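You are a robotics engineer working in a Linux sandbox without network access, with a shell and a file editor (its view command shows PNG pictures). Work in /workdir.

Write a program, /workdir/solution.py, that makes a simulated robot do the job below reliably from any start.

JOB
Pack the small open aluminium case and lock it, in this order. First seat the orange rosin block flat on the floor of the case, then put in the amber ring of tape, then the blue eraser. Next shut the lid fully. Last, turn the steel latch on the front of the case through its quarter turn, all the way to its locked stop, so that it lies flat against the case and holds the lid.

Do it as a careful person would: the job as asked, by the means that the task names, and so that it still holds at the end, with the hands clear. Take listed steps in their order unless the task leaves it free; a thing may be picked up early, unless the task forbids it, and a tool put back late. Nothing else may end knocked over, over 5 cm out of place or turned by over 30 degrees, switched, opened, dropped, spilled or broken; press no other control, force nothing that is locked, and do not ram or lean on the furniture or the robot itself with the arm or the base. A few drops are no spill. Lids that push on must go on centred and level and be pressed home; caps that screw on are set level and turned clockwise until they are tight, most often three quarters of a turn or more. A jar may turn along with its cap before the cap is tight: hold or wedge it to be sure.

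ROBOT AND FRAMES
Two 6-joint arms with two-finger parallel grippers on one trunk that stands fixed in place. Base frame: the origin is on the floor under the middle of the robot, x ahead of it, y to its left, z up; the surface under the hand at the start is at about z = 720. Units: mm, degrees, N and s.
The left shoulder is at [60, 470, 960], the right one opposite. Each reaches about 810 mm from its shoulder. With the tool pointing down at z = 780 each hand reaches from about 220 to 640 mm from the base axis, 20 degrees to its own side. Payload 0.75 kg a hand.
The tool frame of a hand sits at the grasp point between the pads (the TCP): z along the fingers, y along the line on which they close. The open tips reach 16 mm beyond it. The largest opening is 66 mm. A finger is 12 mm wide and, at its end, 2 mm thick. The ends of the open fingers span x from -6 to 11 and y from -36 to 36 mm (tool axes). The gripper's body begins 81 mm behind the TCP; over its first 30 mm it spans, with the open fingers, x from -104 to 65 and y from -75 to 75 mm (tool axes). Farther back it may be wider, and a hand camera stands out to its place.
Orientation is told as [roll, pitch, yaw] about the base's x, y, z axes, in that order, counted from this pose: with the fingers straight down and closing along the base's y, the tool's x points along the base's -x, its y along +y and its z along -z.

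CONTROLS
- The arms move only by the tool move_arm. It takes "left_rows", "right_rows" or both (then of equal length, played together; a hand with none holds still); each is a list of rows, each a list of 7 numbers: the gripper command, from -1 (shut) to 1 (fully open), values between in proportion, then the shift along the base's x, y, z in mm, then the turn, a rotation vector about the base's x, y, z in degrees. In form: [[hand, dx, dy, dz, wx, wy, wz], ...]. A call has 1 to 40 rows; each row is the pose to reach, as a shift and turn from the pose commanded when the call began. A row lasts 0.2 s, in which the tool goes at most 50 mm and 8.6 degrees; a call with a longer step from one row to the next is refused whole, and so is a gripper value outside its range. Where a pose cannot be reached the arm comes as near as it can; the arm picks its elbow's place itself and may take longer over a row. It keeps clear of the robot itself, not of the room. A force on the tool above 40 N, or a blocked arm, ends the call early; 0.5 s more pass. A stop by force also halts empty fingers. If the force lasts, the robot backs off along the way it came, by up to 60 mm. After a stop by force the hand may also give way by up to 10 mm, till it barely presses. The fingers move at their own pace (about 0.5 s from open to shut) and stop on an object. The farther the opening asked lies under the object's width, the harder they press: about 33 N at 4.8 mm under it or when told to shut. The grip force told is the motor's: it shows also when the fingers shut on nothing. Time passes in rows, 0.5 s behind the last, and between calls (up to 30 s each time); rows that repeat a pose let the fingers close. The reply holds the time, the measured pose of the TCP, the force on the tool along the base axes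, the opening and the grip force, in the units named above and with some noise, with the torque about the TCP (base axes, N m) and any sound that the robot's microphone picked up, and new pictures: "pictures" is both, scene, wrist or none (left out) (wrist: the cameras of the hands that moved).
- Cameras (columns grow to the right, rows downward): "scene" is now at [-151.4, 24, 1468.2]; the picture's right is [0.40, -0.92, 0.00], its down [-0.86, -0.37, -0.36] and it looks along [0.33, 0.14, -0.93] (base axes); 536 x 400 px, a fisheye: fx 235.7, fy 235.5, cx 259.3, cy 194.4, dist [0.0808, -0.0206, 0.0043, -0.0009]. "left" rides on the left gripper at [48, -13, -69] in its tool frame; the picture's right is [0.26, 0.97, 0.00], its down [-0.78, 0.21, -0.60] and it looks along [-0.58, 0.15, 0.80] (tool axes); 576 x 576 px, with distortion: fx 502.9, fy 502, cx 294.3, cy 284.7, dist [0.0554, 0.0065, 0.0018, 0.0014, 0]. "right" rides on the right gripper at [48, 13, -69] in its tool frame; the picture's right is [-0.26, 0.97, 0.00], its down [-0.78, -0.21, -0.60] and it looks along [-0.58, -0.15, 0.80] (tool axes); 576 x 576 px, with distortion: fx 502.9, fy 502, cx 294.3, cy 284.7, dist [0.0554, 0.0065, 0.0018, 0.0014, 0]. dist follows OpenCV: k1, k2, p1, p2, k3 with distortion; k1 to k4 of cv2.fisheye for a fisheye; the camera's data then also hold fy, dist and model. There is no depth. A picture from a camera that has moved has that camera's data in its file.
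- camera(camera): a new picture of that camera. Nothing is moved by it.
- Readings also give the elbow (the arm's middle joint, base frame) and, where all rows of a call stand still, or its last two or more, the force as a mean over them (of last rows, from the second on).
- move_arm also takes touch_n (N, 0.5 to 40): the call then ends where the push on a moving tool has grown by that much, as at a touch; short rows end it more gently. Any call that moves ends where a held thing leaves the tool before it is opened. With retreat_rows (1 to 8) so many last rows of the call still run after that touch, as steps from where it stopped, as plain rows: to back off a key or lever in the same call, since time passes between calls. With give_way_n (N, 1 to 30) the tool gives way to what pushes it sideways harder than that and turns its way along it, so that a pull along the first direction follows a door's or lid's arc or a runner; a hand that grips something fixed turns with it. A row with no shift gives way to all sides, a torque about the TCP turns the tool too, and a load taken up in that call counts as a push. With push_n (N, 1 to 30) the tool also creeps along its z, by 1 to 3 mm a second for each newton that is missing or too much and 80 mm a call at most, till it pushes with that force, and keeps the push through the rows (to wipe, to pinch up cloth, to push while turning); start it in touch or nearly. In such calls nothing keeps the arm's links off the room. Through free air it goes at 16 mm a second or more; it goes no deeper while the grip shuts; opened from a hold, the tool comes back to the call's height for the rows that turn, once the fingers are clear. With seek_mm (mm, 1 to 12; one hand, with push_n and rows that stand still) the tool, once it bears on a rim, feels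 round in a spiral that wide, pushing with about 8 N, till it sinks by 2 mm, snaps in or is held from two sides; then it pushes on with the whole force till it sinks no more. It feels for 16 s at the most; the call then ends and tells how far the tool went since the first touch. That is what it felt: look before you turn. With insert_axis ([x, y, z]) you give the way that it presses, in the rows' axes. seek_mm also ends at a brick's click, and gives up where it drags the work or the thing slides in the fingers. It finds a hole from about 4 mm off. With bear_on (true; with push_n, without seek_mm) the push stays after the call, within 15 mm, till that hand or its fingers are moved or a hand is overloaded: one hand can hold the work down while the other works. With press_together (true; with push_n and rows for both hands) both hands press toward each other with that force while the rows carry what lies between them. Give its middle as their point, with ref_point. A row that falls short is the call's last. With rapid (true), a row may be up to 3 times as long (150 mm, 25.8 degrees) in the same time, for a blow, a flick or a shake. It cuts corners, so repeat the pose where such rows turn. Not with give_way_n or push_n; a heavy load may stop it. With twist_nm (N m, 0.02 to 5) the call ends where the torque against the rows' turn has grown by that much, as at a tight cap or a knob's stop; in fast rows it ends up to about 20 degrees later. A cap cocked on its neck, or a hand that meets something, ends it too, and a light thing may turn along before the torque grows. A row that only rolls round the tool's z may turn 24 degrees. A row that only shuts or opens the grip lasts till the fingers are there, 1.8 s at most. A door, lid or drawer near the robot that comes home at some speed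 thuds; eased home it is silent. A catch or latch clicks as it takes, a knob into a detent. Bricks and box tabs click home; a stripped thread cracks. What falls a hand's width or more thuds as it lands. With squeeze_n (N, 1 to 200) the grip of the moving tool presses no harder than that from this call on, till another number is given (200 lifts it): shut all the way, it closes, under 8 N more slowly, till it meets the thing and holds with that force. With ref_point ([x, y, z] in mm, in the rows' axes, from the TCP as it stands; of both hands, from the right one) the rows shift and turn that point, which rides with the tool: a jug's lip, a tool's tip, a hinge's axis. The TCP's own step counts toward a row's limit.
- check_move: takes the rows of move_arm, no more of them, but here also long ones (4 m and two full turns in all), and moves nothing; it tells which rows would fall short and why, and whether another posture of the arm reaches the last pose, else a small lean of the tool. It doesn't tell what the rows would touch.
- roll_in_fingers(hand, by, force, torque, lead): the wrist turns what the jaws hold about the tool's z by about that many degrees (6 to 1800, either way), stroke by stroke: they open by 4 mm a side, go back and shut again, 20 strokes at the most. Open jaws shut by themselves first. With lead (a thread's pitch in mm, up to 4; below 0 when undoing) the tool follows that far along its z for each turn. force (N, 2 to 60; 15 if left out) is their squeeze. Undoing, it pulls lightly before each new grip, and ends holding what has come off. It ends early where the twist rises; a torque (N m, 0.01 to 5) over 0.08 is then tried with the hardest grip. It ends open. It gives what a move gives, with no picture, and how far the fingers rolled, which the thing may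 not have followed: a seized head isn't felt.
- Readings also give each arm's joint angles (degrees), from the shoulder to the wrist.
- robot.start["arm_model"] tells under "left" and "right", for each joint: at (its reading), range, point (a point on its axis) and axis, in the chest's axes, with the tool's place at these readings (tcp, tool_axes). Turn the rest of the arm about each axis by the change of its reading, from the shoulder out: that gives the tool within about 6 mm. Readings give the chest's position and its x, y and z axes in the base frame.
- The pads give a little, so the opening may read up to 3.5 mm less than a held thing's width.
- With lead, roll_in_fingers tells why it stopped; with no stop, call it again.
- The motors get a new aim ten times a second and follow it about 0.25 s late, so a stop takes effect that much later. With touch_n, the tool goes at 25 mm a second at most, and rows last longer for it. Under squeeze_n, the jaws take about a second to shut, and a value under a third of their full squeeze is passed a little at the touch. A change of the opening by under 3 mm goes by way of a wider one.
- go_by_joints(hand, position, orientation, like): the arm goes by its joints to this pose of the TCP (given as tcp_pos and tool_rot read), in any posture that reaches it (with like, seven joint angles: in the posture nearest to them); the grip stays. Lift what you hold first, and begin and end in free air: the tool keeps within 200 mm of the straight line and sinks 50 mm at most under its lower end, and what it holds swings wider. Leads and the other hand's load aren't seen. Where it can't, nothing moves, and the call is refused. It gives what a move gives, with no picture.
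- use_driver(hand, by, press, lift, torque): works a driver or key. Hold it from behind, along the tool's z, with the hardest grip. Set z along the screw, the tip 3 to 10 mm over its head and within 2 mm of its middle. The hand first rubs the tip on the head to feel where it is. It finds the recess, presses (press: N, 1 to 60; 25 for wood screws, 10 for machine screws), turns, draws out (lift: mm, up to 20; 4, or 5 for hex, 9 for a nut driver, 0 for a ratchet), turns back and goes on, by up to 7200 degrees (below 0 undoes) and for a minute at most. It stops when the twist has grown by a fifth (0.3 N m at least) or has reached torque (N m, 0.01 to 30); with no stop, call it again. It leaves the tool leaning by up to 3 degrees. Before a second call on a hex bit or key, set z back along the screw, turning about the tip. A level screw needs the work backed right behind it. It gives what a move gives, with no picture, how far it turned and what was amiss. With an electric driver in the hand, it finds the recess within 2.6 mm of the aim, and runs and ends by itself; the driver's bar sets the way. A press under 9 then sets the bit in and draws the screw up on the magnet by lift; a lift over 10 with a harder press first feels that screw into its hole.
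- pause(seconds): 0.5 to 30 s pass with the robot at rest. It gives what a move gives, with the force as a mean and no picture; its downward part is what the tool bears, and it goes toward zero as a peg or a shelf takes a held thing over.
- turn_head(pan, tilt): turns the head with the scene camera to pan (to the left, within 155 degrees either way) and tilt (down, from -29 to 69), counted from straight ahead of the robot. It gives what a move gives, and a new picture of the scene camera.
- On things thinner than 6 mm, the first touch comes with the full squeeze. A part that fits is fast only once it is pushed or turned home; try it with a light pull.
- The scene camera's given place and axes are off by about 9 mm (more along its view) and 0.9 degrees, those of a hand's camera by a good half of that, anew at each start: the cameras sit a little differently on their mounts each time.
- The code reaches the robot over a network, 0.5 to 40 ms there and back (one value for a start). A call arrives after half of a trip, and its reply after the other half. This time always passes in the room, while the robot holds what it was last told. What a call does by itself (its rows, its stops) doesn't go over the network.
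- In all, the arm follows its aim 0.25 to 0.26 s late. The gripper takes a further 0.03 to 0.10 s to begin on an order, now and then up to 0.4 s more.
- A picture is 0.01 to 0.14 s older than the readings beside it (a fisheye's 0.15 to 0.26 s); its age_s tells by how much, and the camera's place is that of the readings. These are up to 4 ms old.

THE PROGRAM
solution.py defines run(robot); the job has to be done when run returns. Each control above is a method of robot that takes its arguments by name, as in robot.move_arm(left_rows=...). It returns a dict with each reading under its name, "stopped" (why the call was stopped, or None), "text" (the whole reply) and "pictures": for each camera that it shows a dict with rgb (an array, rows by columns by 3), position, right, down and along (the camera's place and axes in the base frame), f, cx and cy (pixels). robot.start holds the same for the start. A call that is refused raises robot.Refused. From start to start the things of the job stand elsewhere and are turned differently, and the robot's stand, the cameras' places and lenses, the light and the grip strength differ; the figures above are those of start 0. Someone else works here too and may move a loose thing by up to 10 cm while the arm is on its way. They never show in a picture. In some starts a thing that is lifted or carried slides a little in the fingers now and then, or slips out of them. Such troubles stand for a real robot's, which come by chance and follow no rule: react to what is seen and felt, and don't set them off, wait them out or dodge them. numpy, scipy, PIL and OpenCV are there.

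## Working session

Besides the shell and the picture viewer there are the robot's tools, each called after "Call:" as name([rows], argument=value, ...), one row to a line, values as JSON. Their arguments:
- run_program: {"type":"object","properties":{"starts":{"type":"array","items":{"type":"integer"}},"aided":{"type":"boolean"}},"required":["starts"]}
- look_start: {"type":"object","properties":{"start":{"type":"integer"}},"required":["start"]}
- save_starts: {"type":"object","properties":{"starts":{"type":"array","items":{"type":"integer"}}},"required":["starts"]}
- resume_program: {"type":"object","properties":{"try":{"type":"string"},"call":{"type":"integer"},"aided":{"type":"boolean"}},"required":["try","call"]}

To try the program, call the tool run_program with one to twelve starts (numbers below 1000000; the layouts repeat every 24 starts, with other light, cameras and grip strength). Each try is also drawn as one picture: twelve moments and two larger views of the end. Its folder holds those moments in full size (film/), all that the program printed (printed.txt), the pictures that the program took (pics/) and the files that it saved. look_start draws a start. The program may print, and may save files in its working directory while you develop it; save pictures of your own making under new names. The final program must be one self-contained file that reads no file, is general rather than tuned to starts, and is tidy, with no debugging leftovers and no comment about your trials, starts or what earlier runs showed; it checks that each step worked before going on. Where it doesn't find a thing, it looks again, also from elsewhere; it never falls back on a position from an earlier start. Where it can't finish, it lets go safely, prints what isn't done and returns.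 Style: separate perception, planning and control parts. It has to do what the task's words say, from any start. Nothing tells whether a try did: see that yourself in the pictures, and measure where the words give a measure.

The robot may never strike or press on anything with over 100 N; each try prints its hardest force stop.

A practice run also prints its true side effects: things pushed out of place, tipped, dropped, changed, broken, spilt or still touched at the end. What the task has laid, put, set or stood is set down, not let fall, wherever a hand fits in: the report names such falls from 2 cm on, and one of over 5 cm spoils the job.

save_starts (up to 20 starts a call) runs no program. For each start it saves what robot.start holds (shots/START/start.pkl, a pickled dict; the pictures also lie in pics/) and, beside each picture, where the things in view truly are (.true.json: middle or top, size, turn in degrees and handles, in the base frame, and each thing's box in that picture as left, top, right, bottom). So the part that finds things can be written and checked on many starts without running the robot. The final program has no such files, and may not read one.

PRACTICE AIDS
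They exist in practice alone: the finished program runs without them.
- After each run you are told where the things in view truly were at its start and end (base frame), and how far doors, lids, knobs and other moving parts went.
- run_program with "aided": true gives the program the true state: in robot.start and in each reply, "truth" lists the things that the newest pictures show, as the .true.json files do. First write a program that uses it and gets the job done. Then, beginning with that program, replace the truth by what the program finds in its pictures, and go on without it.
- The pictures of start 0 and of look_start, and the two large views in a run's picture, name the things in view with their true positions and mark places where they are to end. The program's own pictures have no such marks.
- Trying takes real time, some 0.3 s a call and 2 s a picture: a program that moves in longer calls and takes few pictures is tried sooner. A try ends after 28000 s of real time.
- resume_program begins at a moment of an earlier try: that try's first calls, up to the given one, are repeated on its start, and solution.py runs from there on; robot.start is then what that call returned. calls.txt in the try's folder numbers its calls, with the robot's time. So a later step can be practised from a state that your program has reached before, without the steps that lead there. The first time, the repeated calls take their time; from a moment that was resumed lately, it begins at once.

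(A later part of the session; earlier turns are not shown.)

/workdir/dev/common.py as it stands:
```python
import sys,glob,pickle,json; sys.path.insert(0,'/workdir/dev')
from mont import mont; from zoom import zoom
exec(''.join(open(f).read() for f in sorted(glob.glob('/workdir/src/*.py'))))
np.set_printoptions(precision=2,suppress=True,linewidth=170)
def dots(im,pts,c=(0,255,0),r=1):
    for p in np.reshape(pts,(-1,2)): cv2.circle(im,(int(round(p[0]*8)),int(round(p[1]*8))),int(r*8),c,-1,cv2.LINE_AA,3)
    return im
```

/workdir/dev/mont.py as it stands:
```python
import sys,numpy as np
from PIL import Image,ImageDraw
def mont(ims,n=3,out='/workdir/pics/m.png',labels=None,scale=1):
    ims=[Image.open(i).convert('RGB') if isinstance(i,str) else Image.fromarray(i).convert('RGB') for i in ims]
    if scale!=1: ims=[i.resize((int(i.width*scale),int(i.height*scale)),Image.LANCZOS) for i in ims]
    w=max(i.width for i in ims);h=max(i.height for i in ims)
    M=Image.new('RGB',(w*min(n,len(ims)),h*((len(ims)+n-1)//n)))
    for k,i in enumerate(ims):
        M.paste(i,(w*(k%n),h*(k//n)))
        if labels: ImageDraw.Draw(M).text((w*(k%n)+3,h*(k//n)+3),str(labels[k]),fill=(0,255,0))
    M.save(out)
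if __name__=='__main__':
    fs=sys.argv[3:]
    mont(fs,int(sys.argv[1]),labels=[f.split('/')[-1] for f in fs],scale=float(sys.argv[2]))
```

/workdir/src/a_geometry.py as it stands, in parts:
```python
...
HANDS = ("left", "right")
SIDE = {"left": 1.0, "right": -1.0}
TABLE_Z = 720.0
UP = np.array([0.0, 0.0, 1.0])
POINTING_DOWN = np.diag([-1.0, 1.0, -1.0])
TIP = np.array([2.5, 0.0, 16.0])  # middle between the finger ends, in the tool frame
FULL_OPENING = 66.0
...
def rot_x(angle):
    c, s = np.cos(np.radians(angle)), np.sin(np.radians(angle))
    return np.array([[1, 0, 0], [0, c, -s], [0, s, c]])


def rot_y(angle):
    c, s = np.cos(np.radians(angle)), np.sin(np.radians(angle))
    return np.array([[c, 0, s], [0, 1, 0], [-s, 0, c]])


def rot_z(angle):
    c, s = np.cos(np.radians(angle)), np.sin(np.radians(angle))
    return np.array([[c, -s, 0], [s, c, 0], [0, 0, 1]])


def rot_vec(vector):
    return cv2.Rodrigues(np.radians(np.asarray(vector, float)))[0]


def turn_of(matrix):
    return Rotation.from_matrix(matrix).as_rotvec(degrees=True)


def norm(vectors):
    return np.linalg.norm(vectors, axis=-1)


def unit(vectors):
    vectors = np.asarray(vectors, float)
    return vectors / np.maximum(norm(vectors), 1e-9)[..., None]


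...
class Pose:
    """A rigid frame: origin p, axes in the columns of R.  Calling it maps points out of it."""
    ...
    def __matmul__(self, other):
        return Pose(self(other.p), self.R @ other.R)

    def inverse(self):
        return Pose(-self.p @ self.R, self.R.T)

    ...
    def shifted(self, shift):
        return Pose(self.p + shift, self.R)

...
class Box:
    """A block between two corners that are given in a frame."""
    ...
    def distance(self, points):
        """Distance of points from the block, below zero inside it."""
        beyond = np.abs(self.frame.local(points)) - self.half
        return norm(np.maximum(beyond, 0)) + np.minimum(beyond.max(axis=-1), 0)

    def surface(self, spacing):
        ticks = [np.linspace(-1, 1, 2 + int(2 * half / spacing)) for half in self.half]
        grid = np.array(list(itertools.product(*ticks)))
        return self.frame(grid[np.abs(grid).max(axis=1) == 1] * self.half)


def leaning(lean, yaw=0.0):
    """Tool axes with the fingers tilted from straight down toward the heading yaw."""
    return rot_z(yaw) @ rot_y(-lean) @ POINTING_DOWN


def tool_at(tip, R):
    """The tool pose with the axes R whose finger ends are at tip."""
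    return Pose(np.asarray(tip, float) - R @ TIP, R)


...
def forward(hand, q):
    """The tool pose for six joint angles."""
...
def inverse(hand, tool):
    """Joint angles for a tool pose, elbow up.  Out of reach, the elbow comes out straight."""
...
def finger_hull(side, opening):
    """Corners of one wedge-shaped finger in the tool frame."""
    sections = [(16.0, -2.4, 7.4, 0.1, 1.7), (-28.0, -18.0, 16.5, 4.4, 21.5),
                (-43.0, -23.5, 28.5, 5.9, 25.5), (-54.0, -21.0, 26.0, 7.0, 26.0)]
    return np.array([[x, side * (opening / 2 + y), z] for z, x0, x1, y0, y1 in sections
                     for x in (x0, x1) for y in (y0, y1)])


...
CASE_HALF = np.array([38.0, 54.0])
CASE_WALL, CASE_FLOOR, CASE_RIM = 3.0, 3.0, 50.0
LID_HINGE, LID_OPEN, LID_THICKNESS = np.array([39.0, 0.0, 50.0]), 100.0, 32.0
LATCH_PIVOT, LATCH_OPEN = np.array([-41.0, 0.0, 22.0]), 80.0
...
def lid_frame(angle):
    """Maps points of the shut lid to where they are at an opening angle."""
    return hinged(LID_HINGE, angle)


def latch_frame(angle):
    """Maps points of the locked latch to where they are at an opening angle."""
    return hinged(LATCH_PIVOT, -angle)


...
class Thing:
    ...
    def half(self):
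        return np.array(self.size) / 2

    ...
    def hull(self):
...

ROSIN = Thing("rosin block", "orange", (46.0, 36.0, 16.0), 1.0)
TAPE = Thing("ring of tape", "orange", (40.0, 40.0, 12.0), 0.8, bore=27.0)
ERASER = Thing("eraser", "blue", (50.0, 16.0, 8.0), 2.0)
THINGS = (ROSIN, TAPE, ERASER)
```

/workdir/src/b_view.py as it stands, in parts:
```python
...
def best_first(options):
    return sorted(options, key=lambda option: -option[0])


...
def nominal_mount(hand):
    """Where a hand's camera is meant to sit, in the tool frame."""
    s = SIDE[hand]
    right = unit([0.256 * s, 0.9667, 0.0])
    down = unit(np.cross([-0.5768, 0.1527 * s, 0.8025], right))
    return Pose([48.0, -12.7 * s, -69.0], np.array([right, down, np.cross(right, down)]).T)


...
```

View /workdir/pics/m.png

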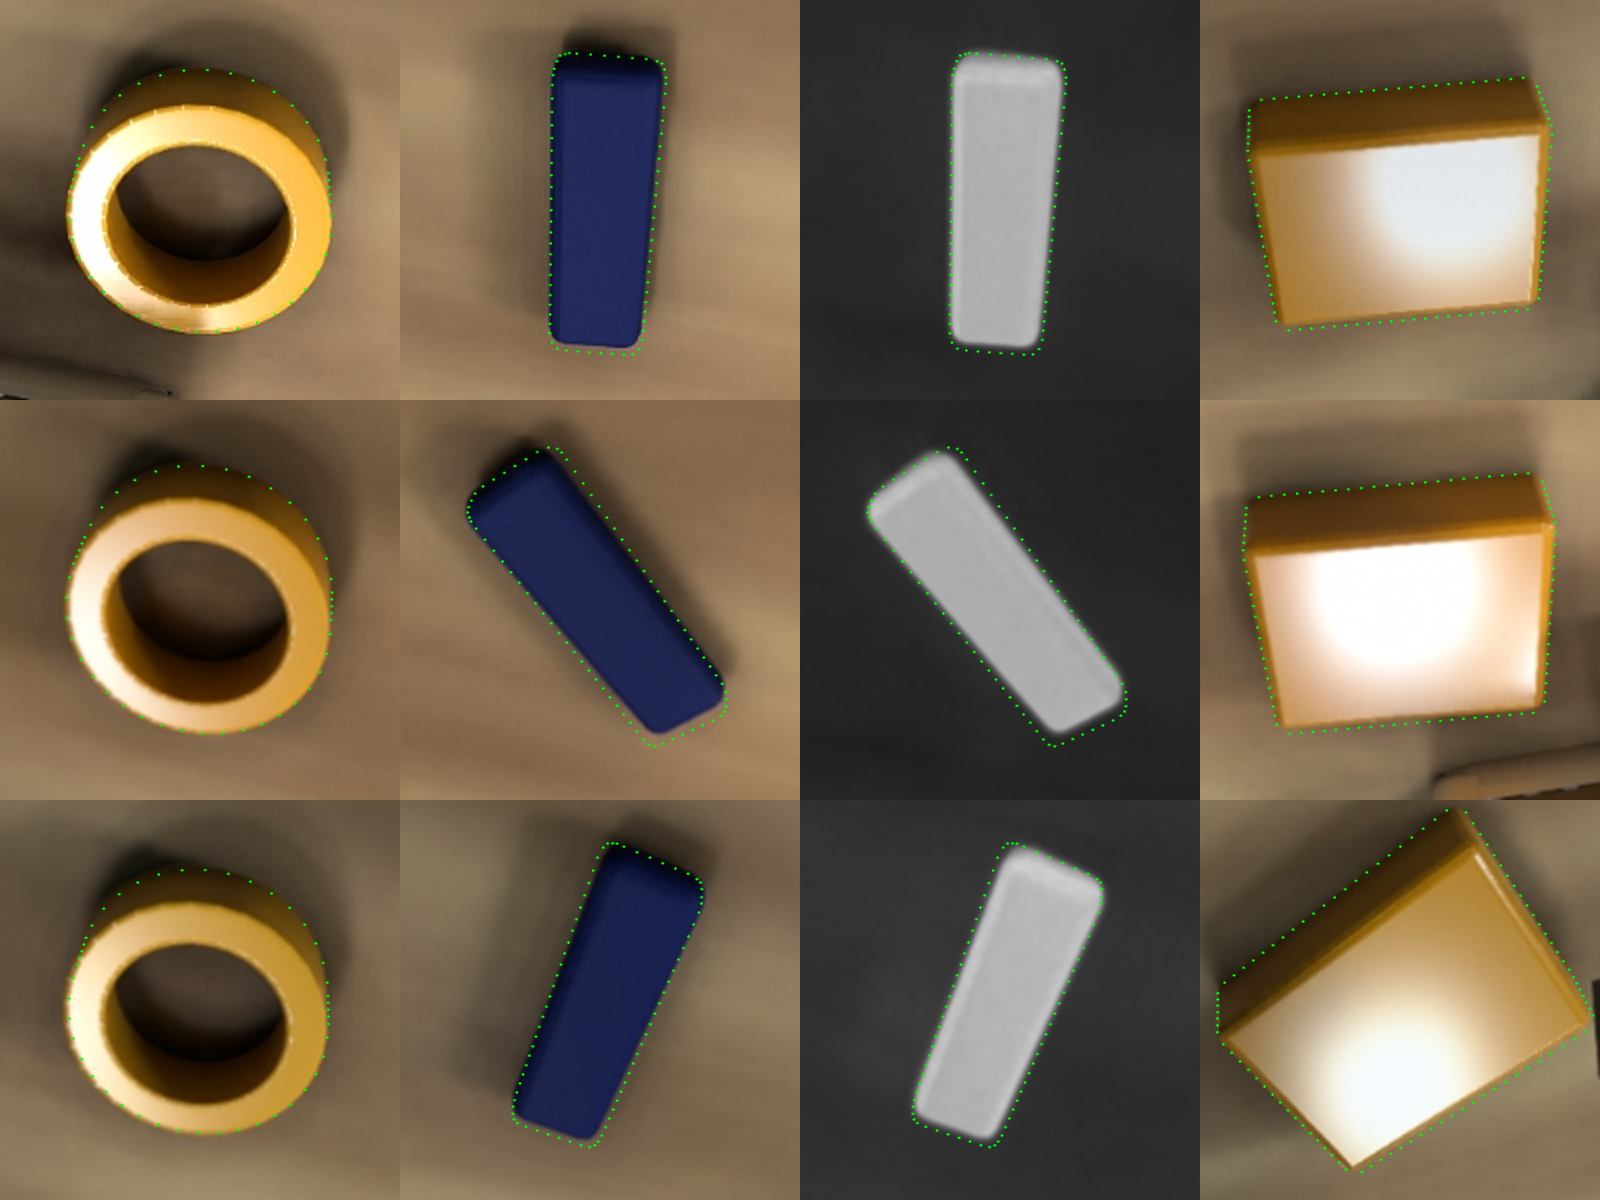

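```bash
cd /workdir && sed -i 's/(46.0, 36.0, 16.0), 1.0)/(46.0, 36.0, 16.0), 2.0)/; s/(40.0, 40.0, 12.0), 0.8, bore=27.0/(40.3, 40.3, 12.0), 0.2, bore=28.0/; s/(50.0, 16.0, 8.0), 2.0)/(49.6, 15.6, 8.0), 3.0)/' src/a_geometry.py && python3 dev/i3.py | grep -E "ambe amber|blue blue|rosi rosin"
cat > src/k_plan.py <<'E'


# ======================================================================================
# Planning
# ======================================================================================

JOINT_LOW = np.array([-120.0, -60.0, 28.0, -168.0, 18.0, -168.0])
JOINT_HIGH = np.array([120.0, 68.5, 160.0, 168.0, 122.0, 168.0])
PLATFORM = Box(Pose(), (-400, -700, 770), (177, 700, 858))  # what the arms stand on
TABLE = Box(Pose(), (0, -900, 0), (1000, 900, TABLE_Z))
HAND_BODY = np.concatenate([Box(Pose(), low, high).surface(14.0) for low, high in (
    ((-20, -78, -90), (25, 78, -65)),  # finger rail
    ((-104, -21, -130), (-57, 21, -93)),  # block on the back of the hand
    ((25, -24, -85), (65, 24, -63)),  # camera
    ((-34, -32, -225), (30, 32, -90)))])  # wrist
BODY_MARGIN = 4.0
ROOMY = 7.0  # more clearance than this gains nothing
GRIP_HEIGHT = {ROSIN: 7.5, TAPE: 5.5, ERASER: 3.2}


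def between(a, b, share):
    return Pose(a.p + (b.p - a.p) * share, rot_vec(turn_of(b.R @ a.R.T) * share) @ a.R)


def straight_poses(poses, step=12.0):
    fine = []
    for a, b in zip(poses, poses[1:]):
        count = 1 + int(max(norm(b.p - a.p), 2 * norm(turn_of(b.R @ a.R.T))) / step)
        fine += [between(a, b, (i + 1) / count) for i in range(count)]
    return fine


def tool_axes(along, closing):
    """Tool axes whose fingers point along one direction and close nearest to another."""
    z = unit(along)
    y = unit(closing - z * np.dot(closing, z))
    return np.array([np.cross(y, z), y, z]).T


def raised(tool, tip_z):
    return tool.shifted(UP * max(0.0, tip_z - tool(TIP)[2]))


def underside(thing, pose):
    return pose(thing.hull)[:, 2].min()


@functools.lru_cache(maxsize=None)
def finger_points(opening):
    points = []
    for side in (1, -1):
        sections = finger_hull(side, opening).reshape(-1, 4, 3)
        sections = np.concatenate([sections, (sections[:, :2] + sections[:, 2:]) / 2], axis=1)
        for a, b, count in zip(sections, sections[1:], (16, 4, 3)):
            points += list(np.linspace(a, b, count))
    return np.concatenate(points)


@functools.lru_cache(maxsize=None)
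def thing_points(thing):
    return thing.hull[::3] if thing.bore else Box(Pose(), -thing.half, thing.half).surface(6.0)


def case_boxes(case, lid_angle, latch_angle=LATCH_OPEN):
    """The walls, corner posts, lid and latch; a part whose angle is None is left out."""
    (x, y), boxes = CASE_HALF, []
    for s in (1, -1):
        boxes += [Box(case, (s * x, -y, 0), (s * (x - CASE_WALL), y, CASE_RIM)),
                  Box(case, (-x, s * y, 0), (x, s * (y - CASE_WALL), CASE_RIM))]
        boxes += [Box(case, (s * x, t * y, 0), (s * (x - 11), t * (y - 11), CASE_RIM))
                  for t in (1, -1)]
    if lid_angle is not None:
        boxes.append(Box(case @ lid_frame(lid_angle), (-x - 4, -y, CASE_RIM),
                         (x, y, CASE_RIM + LID_THICKNESS + 8)))
    if latch_angle is not None:
        boxes.append(Box(case @ latch_frame(latch_angle), (-46, -10, 20), (-38, 10, 64)))
    return boxes


def whole_hand(tool):
    return Box(tool, (-104, -78, -230), (65, 78, 16))


class Space:
    """Tells how much room a hand, and what it may hold, has among obstacles."""

    def __init__(self, obstacles, opening, load=None):
        self.obstacles = obstacles
        near = [finger_points(round(opening))]
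        if load is not None:
            thing, in_hand = load
            near.append(in_hand(thing_points(thing)))
        self.points = np.concatenate([HAND_BODY] + near)
        self.margin = BODY_MARGIN * (np.arange(len(self.points)) < len(HAND_BODY))

    def clearances(self, tools):
        points = np.array([tool(self.points) for tool in tools])
        room = TABLE.distance(points[:, :len(HAND_BODY)]).min(axis=1) - BODY_MARGIN
        for box in self.obstacles:
            room = np.minimum(room, (box.distance(points) - self.margin).min(axis=1))
        return room

    def along(self, *tools):
        return self.clearances([tools[0]] + straight_poses(tools, 6.0)).min()


def reachable(arm, *tools):
    """Whether the arm can take these poses.  The robot keeps clear of its platform by its
    own readings, so both the true and the read pose have to."""
    for tool in tools:
        q = inverse(arm.hand, tool) - arm.offset
        if (q < JOINT_LOW).any() or (q > JOINT_HIGH).any():
            return False
        outline = np.concatenate([HAND_BODY, finger_points(round(FULL_OPENING))[::5]])
        if min(PLATFORM.distance(pose(outline)).min() for pose in (tool, forward(arm.hand, q))) < 4:
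            return False
    return True


def strain(arm, tool):
    """A small cost for postures with a twisted wrist or a stretched elbow."""
    q = inverse(arm.hand, tool)
    return (abs(q[3]) + abs(q[5] - 45)) / 120 + max(0.0, 60 - q[2]) / 20


def plan_route(arm, goal, space):
    """Joint waypoints to a pose: direct, or else over the things in between."""
    def lifted(tool, tip_z):
        return np.clip(inverse(arm.hand, raised(tool, tip_z)), JOINT_LOW + arm.offset,
                       JOINT_HIGH + arm.offset)

    routes = []
    for height in (None, 65, 100, 170, 230):
        vias = [] if height is None else [lifted(t, TABLE_Z + height) for t in (arm.tool, goal)]
        route = [arm.q] + vias + [inverse(arm.hand, goal)]
        tools = [forward(arm.hand, q) for a, b in zip(route, route[1:])
                 for q in np.linspace(a, b, 3 + int(np.abs(b - a).max() / 1.5))]
        room = space.clearances(tools)
        room = np.minimum(room, [PLATFORM.distance(t(space.points)).min() + 8 for t in tools])
        lack = min(15.0, room[0] - 0.5, room[-1] - 0.5) - room.min()
        if lack <= 0:
            return route[1:]
        routes.append((room.min(), route[1:]))
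    return best_first(routes)[0][1]


def plan_view(arm, target, attitudes, space):
    """A pose whose camera aims at a point: the first that works of the attitudes, each
    (lean, yaw toward the other arm's side, distance)."""
    mount = nominal_mount(arm.hand).shifted(arm.mount_shift)
    for lean, yaw, distance in attitudes:
        R = leaning(lean, -SIDE[arm.hand] * yaw)
        through = unit(np.array([0.0, 0.0, 3.0]) - mount.p)
        tool = Pose(target - R @ (mount.p + distance * through), R)
        if reachable(arm, tool) and space.along(tool) > 15:
            return tool
    return None


def grasp_on(thing, lean, offset):
    """The tool's pose in the thing's frame."""
    return tool_at([offset, 0, GRIP_HEIGHT[thing] - thing.half[2]], leaning(lean))


def release_opening(thing):
    return thing.size[1] + 6.0


@dataclass
class Seat:
    """Where the middle of a thing's underside is to rest, in the case's frame, and how far
    to the sides it may be."""
    point: np.ndarray
    play: float


def plan_placing(arm, case, thing, in_hand, seat):
    """(score, tool pose) that sets a held thing on its seat, as level and as clear of the
    walls as the arm's reach allows; None if there is none."""
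    space = Space(case_boxes(case, LID_OPEN, None), release_opening(thing), (thing, in_hand))
    side, best = SIDE[arm.hand], None
    shifts = seat.play * np.array([[x, y, 0] for x in (-1, -0.5, 0, 0.5, 1)
                                   for y in (-1, -0.5, 0, 0.5, 1)])
    attitudes = sorted((0.02 * roll ** 2 + 0.03 * pitch ** 2 + 0.02 * yaw, roll, pitch, yaw)
                       for roll in (0, 4, 8, 11, 14) for pitch in (0, -5, 5, -10, 10)
                       for yaw in (0, 7, 14))
    for cost, roll, pitch, yaw in attitudes:
        if best is not None and ROOMY - cost <= best[0]:
            break
        posed = Pose(R=rot_z(-side * yaw) @ rot_x(-side * roll) @ rot_y(pitch))
        posed = posed.shifted(seat.point - UP * underside(thing, posed))
        if not reachable(arm, case @ posed @ in_hand.inverse()):
            continue
        tools = [case @ posed.shifted(shift) @ in_hand.inverse() for shift in shifts]
        room = space.clearances(tools)
        scores = np.minimum(room, ROOMY) - cost - 0.6 * norm(shifts) / seat.play
        for i in np.argsort(-scores)[:4]:
            if (room[i] > 1.5 and (best is None or scores[i] > best[0])
                    and reachable(arm, tools[i], over_rim(tools[i], thing, in_hand))):
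                best = scores[i], tools[i]
    return best


def over_rim(tool, thing, in_hand):
    return tool.shifted(UP * (TABLE_Z + CASE_RIM + 11 - underside(thing, tool @ in_hand)))


@dataclass
class Pick:
    """How a thing is taken: the way down to it, the opening on that way, and the way up."""
    arm: object
    above: Pose
    grasp: Pose
    opening: float
    way_up: list


def ways_to_take(arm, thing, pose, grasp, obstacles):
    """(score, Pick) for each way round in which a grasp fits on the thing where it lies."""
    for turn in range(0, 360, 15 if thing.bore else 180):
        tool = pose @ Pose(R=rot_z(turn)) @ grasp
        above = tool.shifted(-58 * tool.R[:, 2])
        if not reachable(arm, tool, above):
            continue
        room, opening = max((min(Space(obstacles, thing.size[1] + slack).along(above, tool),
                                 slack / 2, ROOMY), thing.size[1] + slack) for slack in (18, 11, 7))
        if room < 1.5 or Space(obstacles, FULL_OPENING).along(above) < 5:
            continue
        loaded = Space(obstacles, thing.size[1], (thing, grasp.inverse()))
        back = -unit(tool.R[:, 2] * [1, 1, 0])
        for slide in (0, 12, 24, -12, -24):
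            way_up = [tool.shifted(slide * back + UP * z) for z in (2, 32)][slide == 0:]
            if loaded.along(*way_up) > 3 and loaded.along(tool, *way_up) > min(
                    3.0, loaded.along(tool) - 2.5) and reachable(arm, *way_up):
                yield room - strain(arm, tool), Pick(arm, above, tool, opening, way_up)
                break


def plan_pick(arms, case, thing, pose, seat, obstacles):
    """The best Pick whose grip also serves to set the thing on its seat; None if none does."""
    best = (-np.inf, None)
    for arm, lean, offset in itertools.product(arms, (20, 15, 26, 32),
                                               (0,) if thing.bore else (0, 6, -6)):
        grasp = grasp_on(thing, lean, offset)
        picks = best_first(ways_to_take(arm, thing, pose, grasp, obstacles))
        cost = 0.1 * abs(offset) + 0.02 * lean + norm(arm.tool.p - pose.p) / 200
        if picks and picks[0][0] + ROOMY - cost > best[0]:
            placing = plan_placing(arm, case, thing, grasp.inverse(), seat)
            if placing is not None and picks[0][0] + placing[0] - cost > best[0]:
                best = picks[0][0] + placing[0] - cost, picks[0][1]
    return best[1]


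FORK_OPENING = 48.0


def plan_lid(hand, case, angle):
    """Tool poses that fork the lid's side between the open fingers, lead it down around its
    hinge and draw the lower finger out from under it."""
    s = SIDE[hand]

    def fork(at_angle, outside):
        lid = case @ lid_frame(at_angle)
        R = tool_axes(case.R @ [0.1, -0.9 * s, -0.42], s * lid.R[:, 2])
        lower_tip = lid([-24.0, s * (CASE_HALF[1] - 14 + outside), CASE_RIM - 7])
        return tool_at(lower_tip + s * R[:, 1] * FORK_OPENING / 2, R)

    swing = [fork(a, 0) for a in np.linspace(angle, 13, 2 + int(angle / 8))]
    return fork(angle, 50), swing, fork(13, 55)


def plan_latch(arm, case, obstacles):
    """(score, poses) with which the shut fingers get under the latch and sweep it up against
    the case; None if the arm has no room for it."""
    arc = [LATCH_PIVOT + 26 * np.array([-np.sin(a), 0, np.cos(a)])
           for a in np.radians([100, 80, 60, 45, 30, 18])]
    tips = [(-100, 0, 70), (-96, 0, 11), (-72, 0, 10)] + arc
    space, options = Space(obstacles, 0), []
    for lean, yaw in itertools.product((48, 44, 40), (0, 15, 30)):
        R = case.R @ leaning(lean, -SIDE[arm.hand] * yaw)
        tools = [tool_at(case(tip), R) for tip in tips]
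        if reachable(arm, *tools) and space.along(*tools[:-2]) > 2:
            options.append((0.5 * lean - 0.2 * yaw - 2 * strain(arm, tools[-1]), tools))
    return best_first(options)[0] if options else None
E
cat > dev/p1.py <<'E'
from common import *
import time,types
N={'rosin block':ROSIN,'amber tape roll':TAPE,'blue eraser':ERASER}
def layout(s):
    T={}
    for f in glob.glob(f'shots/{s}/pics/*.true.json'): T.update({t['name']:t for t in json.load(open(f))['things']})
    c=T['aluminium parts case']['centre'] if 'aluminium parts case' in T else T['parts case']['top']
    return Pose([c[0],c[1],720]),{th:Pose(T[n]['centre'],rot_z(T[n]['yaw']+90*(th is ROSIN))) for n,th in N.items() if n in T}
if __name__=='__main__':
  arms=[types.SimpleNamespace(hand=h,offset=np.zeros(6),tool=Pose([300,330*SIDE[h],900],POINTING_DOWN)) for h in HANDS]
  for s in map(int,sys.argv[1:]):
    case,P=layout(s);o=''
    for th,z,play in zip(THINGS,(3,19,31),(7,3,3)):
        if th not in P: continue
        pose=P.pop(th);obs=case_boxes(case,100)+[Box(p,-t.half,t.half) for t,p in P.items()];seat=Seat(np.array([2.,0,z]),play)
        t0=time.time();k=plan_pick(arms,case,th,pose,seat,obs)
        if k is None: o+=' | NONE';continue
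        ih=k.grasp.inverse()@Pose(pose.p,rot_z(k.grasp.shifted(0).__matmul__(Pose(R=POINTING_DOWN)).yaw));sc,T=plan_placing(k.arm,case,th,ih,seat);E=case.inverse()@T@ih
        o+=' | %s lean%2.0f op%2.0f up%d pl%4.1f tilt%2.0f yaw%3.0f %s %2.0fs'%(k.arm.hand[0],180-k.grasp.tilt,k.opening,len(k.way_up),Space(case_boxes(case,100),release_opening(th),(th,ih)).along(T),E.tilt,E.yaw,E.p[:2].round(),time.time()-t0)
    l=[plan_latch(a,case,case_boxes(case,0,None)) for a in arms]
    print(s,o,[x and round(x[0],1) for x in l],[reachable(a,plan_lid(a.hand,case,100)[0],*plan_lid(a.hand,case,100)[1]) for a in arms],flush=True)
E
(python3 dev/p1.py 0 1 2 3 4 5 6 7 8 9 10 11 > /tmp/a.txt 2>&1 & python3 dev/p1.py 12 13 14 15 16 17 18 19 20 21 22 23 > /tmp/b.txt 2>&1; wait; cat /tmp/a.txt /tmp/b.txt | sed 's/np.float64//g')
```

```text
   l ambe amber vis 1.00 share 0.93 [-0.72  0.87  0.69]  0.1s
   l blue blue  vis 1.00 share 0.98 [-0.48  1.3  -0.41] 0.2 0.2s
   r rosi rosin vis 1.00 share 0.86 [-0.2   0.18 -0.43] -0.1 0.6s
   l ambe amber vis 1.00 share 0.85 [-1.61 -0.05  0.27]  0.1s
   l blue blue  vis 1.00 share 0.97 [-0.87  0.68 -1.86] -0.2 0.3s
   r rosi rosin vis 1.00 share 0.89 [-0.6  -0.67  0.42] -0.1 1.2s
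   l ambe amber vis 1.00 share 0.85 [-1.33 -1.79  0.72]  0.1s
   l blue blue  vis 1.00 share 0.97 [-1.89 -1.65 -0.8 ] -0.1 0.6s
   r rosi rosin vis 1.00 share 0.83 [-0.64 -2.02 -0.38] 0.2 0.4s
   l ambe amber vis 1.00 share 0.93 [-0.86  0.21  0.94]  0.2s
   l blue blue  vis 1.00 share 0.98 [0.92 0.56 0.55] -0.1 0.4s
   r rosi rosin vis 1.00 share 0.84 [-0.1  -1.42 -0.51] -0.4 1.2s
0  | r lean15 op54 up1 pl 5.6 tilt 5 yaw -0 [5. 0.] 16s | r lean15 op58 up1 pl10.0 tilt 0 yaw  0 [2. 0.]  3s | l lean15 op34 up1 pl 8.2 tilt 0 yaw  0 [2. 0.]  0s [(21.9), (21.9)] [False, False]
1  | r lean15 op54 up1 pl 5.6 tilt 5 yaw  0 [5. 0.] 17s | l lean15 op58 up1 pl10.0 tilt 0 yaw  0 [2. 0.]  3s | l lean15 op34 up1 pl 8.2 tilt 0 yaw  0 [2. 0.]  1s [(21.9), (21.9)] [False, False]
2  | r lean20 op54 up1 pl 4.8 tilt 6 yaw  7 [2. 3.] 21s | l lean20 op58 up1 pl 6.9 tilt 0 yaw  0 [ 2. -0.]  1s | l lean15 op34 up1 pl 8.2 tilt 0 yaw  0 [2. 0.]  1s [(17.9), (18.4)] [False, False]
3  | r lean15 op54 up1 pl 5.6 tilt 5 yaw  0 [ 5. -0.]  4s | NONE [(21.8), (21.6)] [False, False]
4  | NONE | r lean20 op58 up1 pl 6.9 tilt 0 yaw  0 [ 2. -0.]  5s | l lean26 op34 up1 pl 7.0 tilt 0 yaw-14 [ 2. -0.]  1s [(21.8), (21.6)] [False, False]
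5  | r lean20 op54 up1 pl 5.4 tilt 5 yaw  0 [5. 0.] 16s | r lean20 op58 up1 pl 6.9 tilt 0 yaw  0 [2. 0.]  2s | l lean26 op34 up1 pl 7.0 tilt 0 yaw-14 [ 2. -0.]  1s [(21.8), (21.6)] [False, False]
6  | r lean20 op54 up1 pl 5.4 tilt 5 yaw -0 [6. 0.] 15s | r lean20 op58 up1 pl 6.9 tilt 0 yaw  0 [ 2. -0.]  2s | l lean26 op34 up1 pl 7.0 tilt 0 yaw-14 [ 2. -0.]  1s [(21.8), (21.6)] [False, False]
7  | l lean15 op54 up1 pl 5.6 tilt 5 yaw  0 [5. 0.] 24s | l lean15 op58 up1 pl10.0 tilt 0 yaw  0 [2. 0.]  4s | l lean15 op34 up1 pl 8.2 tilt 0 yaw  0 [2. 0.]  1s [(21.9), (21.9)] [False, False]
8  | r lean20 op54 up1 pl 5.4 tilt 5 yaw -0 [5. 0.] 30s | l lean15 op58 up1 pl10.0 tilt 0 yaw  0 [2. 0.]  4s | l lean15 op34 up1 pl 8.2 tilt 0 yaw  0 [2. 0.]  0s [(18.2), (18.2)] [False, False]
9  | r lean20 op54 up1 pl 4.8 tilt 6 yaw  7 [2. 3.] 16s | l lean15 op58 up1 pl10.0 tilt 0 yaw  0 [2. 0.]  3s | l lean15 op34 up1 pl 8.2 tilt 0 yaw  0 [ 2. -0.]  1s [(17.9), (18.4)] [False, False]
10  | NONE | l lean15 op58 up1 pl 8.5 tilt 0 yaw-14 [2. 0.]  3s | l lean20 op34 up1 pl 8.2 tilt 0 yaw  0 [2. 0.]  1s [(18.4), (17.9)] [False, False]
11  | r lean20 op54 up1 pl 5.4 tilt 5 yaw -0 [ 5. -0.] 17s | r lean15 op58 up1 pl10.0 tilt 0 yaw  0 [2. 0.]  2s | r lean15 op34 up1 pl 8.2 tilt 0 yaw  0 [ 2. -0.]  1s [(18.4), (17.9)] [False, False]
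12  | r lean20 op54 up1 pl 5.4 tilt 5 yaw  0 [5. 0.] 17s | l lean15 op34 up1 pl 8.2 tilt 0 yaw  0 [2. 0.]  0s [(18.2), (18.2)] [False, False]
13  | r lean20 op47 up1 pl 3.9 tilt 5 yaw  7 [ 6. -0.] 16s | l lean15 op58 up1 pl10.0 tilt 0 yaw  0 [2. 0.]  4s | l lean15 op34 up1 pl 8.2 tilt 0 yaw  0 [2. 0.]  1s [(21.9), (21.9)] [False, False]
14  | r lean20 op54 up1 pl 5.4 tilt 5 yaw -0 [6. 0.] 22s | r lean15 op58 up1 pl10.0 tilt 0 yaw  0 [ 2. -0.]  6s | l lean15 op34 up1 pl 6.8 tilt 6 yaw-14 [ 2. -0.]  0s [(21.8), (21.6)] [False, False]
15  | r lean15 op54 up1 pl 5.6 tilt 5 yaw -0 [5. 0.] 16s | l lean15 op58 up1 pl10.0 tilt 0 yaw  0 [2. 0.]  3s | l lean15 op34 up1 pl 8.2 tilt 0 yaw  0 [2. 0.]  0s [(21.9), (21.9)] [False, False]
16  | r lean20 op54 up1 pl 5.4 tilt 5 yaw  0 [5. 0.] 11s | l lean20 op58 up1 pl 6.9 tilt 0 yaw  0 [2. 0.]  1s | NONE [(18.2), (18.2)] [False, False]
17  | r lean20 op54 up1 pl 2.7 tilt 6 yaw 14 [2. 7.] 14s | r lean20 op58 up1 pl 6.6 tilt 5 yaw  7 [2. 0.]  4s | l lean26 op34 up1 pl 7.4 tilt 0 yaw -7 [2. 0.]  1s [(22.1), (22.1)] [False, False]
18  | r lean15 op54 up1 pl 4.4 tilt 6 yaw  7 [2. 3.] 15s | l lean20 op58 up1 pl 6.9 tilt 0 yaw  0 [2. 0.]  1s [(17.9), (18.4)] [False, False]
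19  | r lean15 op54 up1 pl 5.6 tilt 5 yaw  0 [5. 0.] 15s | l lean15 op34 up1 pl 8.2 tilt 0 yaw  0 [2. 0.]  1s [(21.9), (21.9)] [False, False]
20  | r lean15 op54 up1 pl 5.6 tilt 5 yaw -0 [5. 0.] 15s | r lean15 op58 up1 pl10.0 tilt 0 yaw  0 [2. 0.]  2s | l lean15 op34 up1 pl 8.2 tilt 0 yaw  0 [2. 0.]  1s [(21.9), (21.9)] [False, False]
21  | r lean20 op54 up1 pl 5.4 tilt 5 yaw  0 [ 5. -0.] 16s | l lean15 op58 up1 pl 8.5 tilt 0 yaw-14 [2. 0.]  3s [(18.4), (17.9)] [False, False]
22  | r lean15 op54 up1 pl 3.4 tilt 4 yaw  7 [2. 4.]  4s | l lean15 op58 up2 pl10.0 tilt 0 yaw  0 [ 2. -0.]  4s [(17.9), (18.4)] [False, False]
23  | l lean15 op54 up2 pl 3.2 tilt 0 yaw -7 [5. 0.] 18s | l lean15 op58 up1 pl10.0 tilt 0 yaw  0 [2. 0.]  1s | l lean15 op34 up1 pl 8.2 tilt 0 yaw  0 [2. 0.]  1s [(17.9), (18.4)] [False, False]
```

```bash
cd /workdir && python3 - <<'E'
k=open('src/k_plan.py').read()
old=k[k.index("    def clearances(self, tools):"):k.index("    def along(self")]
new='''    def clearances(self, tools):
        """The room at each pose, told up to 25 mm."""
        points = np.array([tool(self.points) for tool in tools])
        room = np.minimum(25.0, points[:, :len(HAND_BODY), 2].min(axis=1) - TABLE_Z - BODY_MARGIN)
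        middle = points[len(points) // 2]
        spread = norm(points - middle).max(axis=0) + self.margin
        for box in self.obstacles:
            near = box.distance(middle) - spread < room.max()
            if near.any():
                room = np.minimum(room, (box.distance(points[:, near]) - self.margin[near]).min(1))
        return room

'''
k=k.replace(old,new).replace("TABLE = Box(Pose(), (0, -900, 0), (1000, 900, TABLE_Z))\n","")
open('src/k_plan.py','w').write(k)
a=open('src/a_geometry.py').read()
a=a.replace("return np.linalg.norm(vectors, axis=-1)",'return np.sqrt(np.einsum("...i,...i", vectors, vectors))')
a=a.replace("return norm(np.maximum(beyond, 0)) + np.minimum(beyond.max(axis=-1), 0)","""deepest = np.maximum(np.maximum(beyond[..., 0], beyond[..., 1]), beyond[..., 2])
        return norm(np.maximum(beyond, 0)) + np.minimum(deepest, 0)""")
open('src/a_geometry.py','w').write(a)
E
cat > dev/p2.py <<'E'
from p1 import *
arms=[types.SimpleNamespace(hand=h,offset=np.zeros(6)) for h in HANDS]
for c in([470,0],[420,50],[470,-50],[520,0]):
    a,sw,b=plan_lid('left',Pose(c+[720]),100);print(c,*[inverse('left',t).round() for t in (a,sw[0],sw[7],sw[-1],b)])
for s,th in((3,TAPE),(4,ROSIN),(10,ROSIN),(16,ERASER)):
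    case,P=layout(s);print(s,case.p,P[th].p,P[th].yaw)
    for lean in(5,20,32):
      for turn in(0,180):
        pose=P[th] if th is not TAPE else Pose(P[th].p)
        t=pose@Pose(R=rot_z(turn))@grasp_on(th,lean,0);ab=t.shifted(-58*t.R[:,2]);h='left' if pose.p[1]>0 else 'right'
        o=np.concatenate([HAND_BODY,finger_points(66)])
        print('  ',lean,turn,inverse(h,t).round(),inverse(h,ab).round(),[PLATFORM.distance(x(o)).min().round() for x in(t,ab)])
E
python3 dev/p2.py; python3 dev/p1.py 0 17
```

```text
[470, 0] [  22.   48.   83.   87.   53. -116.] [  27.   51.   76.   87.   49. -111.] [  31.   45.   89.   96.   47. -164.] [ 34.  46.  96. 106.  46. 145.] [ 27.  43. 103. 104.  51. 141.]
[420, 50] [  18.   39.  101.   92.   56. -129.] [  24.   41.   96.   94.   52. -126.] [  28.   36.  108.  103.   50. -178.] [ 31.  39. 114. 113.  51. 132.] [ 24.  37. 120. 107.  55. 129.]
[470, -50] [  27.   51.   76.   87.   49. -111.] [  32.   55.   66.   85.   46. -104.] [  36.   49.   81.   95.   43. -158.] [ 39.  50.  87. 106.  42. 151.] [ 33.  46.  97. 106.  47. 145.]
[520, 0] [  20.   56.   66.   80.   56. -106.] [ 25.  60.  57.  78.  53. -99.] [  28.   51.   75.   88.   49. -154.] [ 30.  51.  83.  96.  47. 155.] [ 24.  48.  91.  95.  52. 150.]
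0  | r lean15 op54 up1 pl 5.6 tilt 5 yaw -0 [5. 0.]  2s | r lean15 op58 up1 pl10.0 tilt 0 yaw  0 [2. 0.]  0s | l lean15 op34 up1 pl 8.2 tilt 0 yaw  0 [2. 0.]  0s [np.float64(21.9), np.float64(21.9)] [False, False]
17  | r lean20 op54 up1 pl 2.7 tilt 6 yaw 14 [2. 7.]  1s | r lean20 op58 up1 pl 6.6 tilt 5 yaw  7 [2. 0.]  1s | l lean26 op34 up1 pl 7.4 tilt 0 yaw -7 [2. 0.]  0s [np.float64(22.1), np.float64(22.1)] [False, False]Traceback (most recent call last):
  File "/workdir/dev/p2.py", line 6, in <module>
    case,P=layout(s);print(s,case.p,P[th].p,P[th].yaw)
                                    ~^^^^
KeyError: Thing(name='ring of tape', colour='orange', size=(40.3, 40.3, 12.0), rounding=0.2, bore=28.0)
```

```bash
cd /workdir && sed -i 's/-0.42\], s \* lid.R\[:, 2\])/-0.42], -s * lid.R[:, 2])/; s/lower_tip + s \* R\[:, 1\]/lower_tip - s * R[:, 1]/' src/k_plan.py && sed -i 's/(3,TAPE)/(3,ERASER)/' dev/p2.py && python3 dev/p2.py
```

```text
[470, 0] [22. 48. 83. 87. 53. 63.] [27. 51. 76. 88. 49. 68.] [30. 45. 89. 96. 47. 15.] [ 33.  46.  95. 105.  46. -34.] [ 27.  43. 102. 103.  51. -39.]
[420, 50] [ 18.  40. 102.  92.  56.  50.] [24. 42. 97. 95. 52. 53.] [ 28.  37. 108. 103.  50.   2.] [ 31.  39. 113. 112.  51. -47.] [ 23.  37. 119. 107.  55. -50.]
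[470, -50] [27. 51. 76. 88. 49. 68.] [32. 55. 67. 86. 46. 74.] [35. 49. 80. 95. 43. 21.] [ 38.  50.  86. 105.  42. -29.] [ 33.  46.  96. 105.  47. -35.]
[520, 0] [20. 56. 66. 80. 56. 73.] [25. 60. 58. 79. 53. 80.] [28. 52. 75. 87. 49. 26.] [ 30.  52.  82.  96.  47. -24.] [ 24.  49.  90.  95.  52. -29.]
3 [470. -50. 720.] [291. 154. 724.] 113.0
   5 0 [ 54.  35. 107.  -2.  44. 169.] [ 55.  27. 105.  -1.  52. 168.] [np.float64(36.0), np.float64(39.0)]
   5 180 [ 53.  31. 115.   2.  30. -16.] [ 53.  22. 115.   2.  38. -15.] [np.float64(30.0), np.float64(29.0)]
   20 0 [ 56.  43.  92.  -4.  65. 171.] [ 56.  39.  86.  -4.  74. 171.] [np.float64(45.0), np.float64(53.0)]
   20 180 [ 51.  28. 127.  41.   8. -56.] [ 50.  16. 131.  23.  15. -38.] [np.float64(20.0), np.float64(14.0)]
   32 0 [ 57.  51.  79.  -5.  82. 172.] [ 57.  51.  69.  -5.  92. 172.] [np.float64(52.0), np.float64(64.0)]
   32 180 [  49.   29.  135.  145.   17. -162.] [  46.   15.  142.  125.   13. -143.] [np.float64(13.0), np.float64(1.0)]
4 [470. -50. 720.] [ 321. -284.  728.] 26.0
   5 0 [ 36.  23. 131.  -2.  21.  12.] [ 36.  12. 131.  -2.  32.  12.] [np.float64(70.0), np.float64(67.0)]
   5 180 [  35.   26.  124.    1.   35. -172.] [  35.   17.  122.    1.   45. -172.] [np.float64(48.0), np.float64(69.0)]
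   20 0 [  38.   21.  142. -124.    5.  136.] [ 39.   6. 146. -29.   9.  41.] [np.float64(50.0), np.float64(32.0)]
   20 180 [  34.   34.  111.    3.   55. -175.] [  33.   29.  106.    3.   66. -174.] [np.float64(79.0), np.float64(115.0)]
   32 0 [  41.   24.  150. -162.   26.  176.] [  43.    8.  157. -149.   17.  164.] [np.float64(24.0), np.float64(10.0)]
   32 180 [  33.   41.  100.    4.   71. -175.] [  33.   39.   92.    4.   81. -175.] [np.float64(107.0), np.float64(149.0)]
10 [420. -50. 720.] [ 288. -207.  728.] 37.0
   5 0 [ 50.  26. 125.  -3.  25.  15.] [ 50.  15. 125.  -2.  34.  14.] [np.float64(39.0), np.float64(37.0)]
   5 180 [  49.   29.  117.    2.   38. -170.] [  48.   21.  116.    1.   48. -170.] [np.float64(21.0), np.float64(52.0)]
   20 0 [ 52.  23. 136. -77.   5.  91.] [ 53.  10. 140. -27.  12.  42.] [np.float64(18.0), np.float64(6.0)]
   20 180 [  47.   37.  104.    4.   59. -173.] [  47.   32.   99.    3.   69. -172.] [np.float64(49.0), np.float64(85.0)]
   32 0 [  55.   25.  144. -154.   22.  171.] [  57.   10.  151. -136.   15.  155.] [np.float64(2.0), np.float64(-14.0)]
   32 180 [  46.   45.   92.    5.   75. -174.] [  46.   43.   84.    5.   85. -173.] [np.float64(75.0), np.float64(107.0)]
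16 [420.   0. 720.] [292. 182. 724.] 112.0
   5 0 [ 52.  32. 112.  -2.  41. 166.] [ 52.  24. 111.  -2.  50. 165.] [np.float64(37.0), np.float64(39.0)]
   5 180 [ 50.  29. 120.   3.  27. -21.] [ 50.  19. 120.   3.  36. -20.] [np.float64(31.0), np.float64(30.0)]
   20 0 [ 54.  40.  98.  -5.  61. 169.] [ 54.  36.  93.  -5.  71. 169.] [np.float64(45.0), np.float64(53.0)]
   20 180 [ 47.  26. 131.  60.   8. -79.] [ 46.  13. 135.  31.  15. -51.] [np.float64(21.0), np.float64(15.0)]
   32 0 [ 55.  48.  86.  -7.  77. 171.] [ 56.  46.  77.  -6.  88. 170.] [np.float64(52.0), np.float64(63.0)]
   32 180 [  44.   27.  138.  141.   20. -163.] [  41.   14.  145.  120.   16. -144.] [np.float64(14.0), np.float64(3.0)]
```

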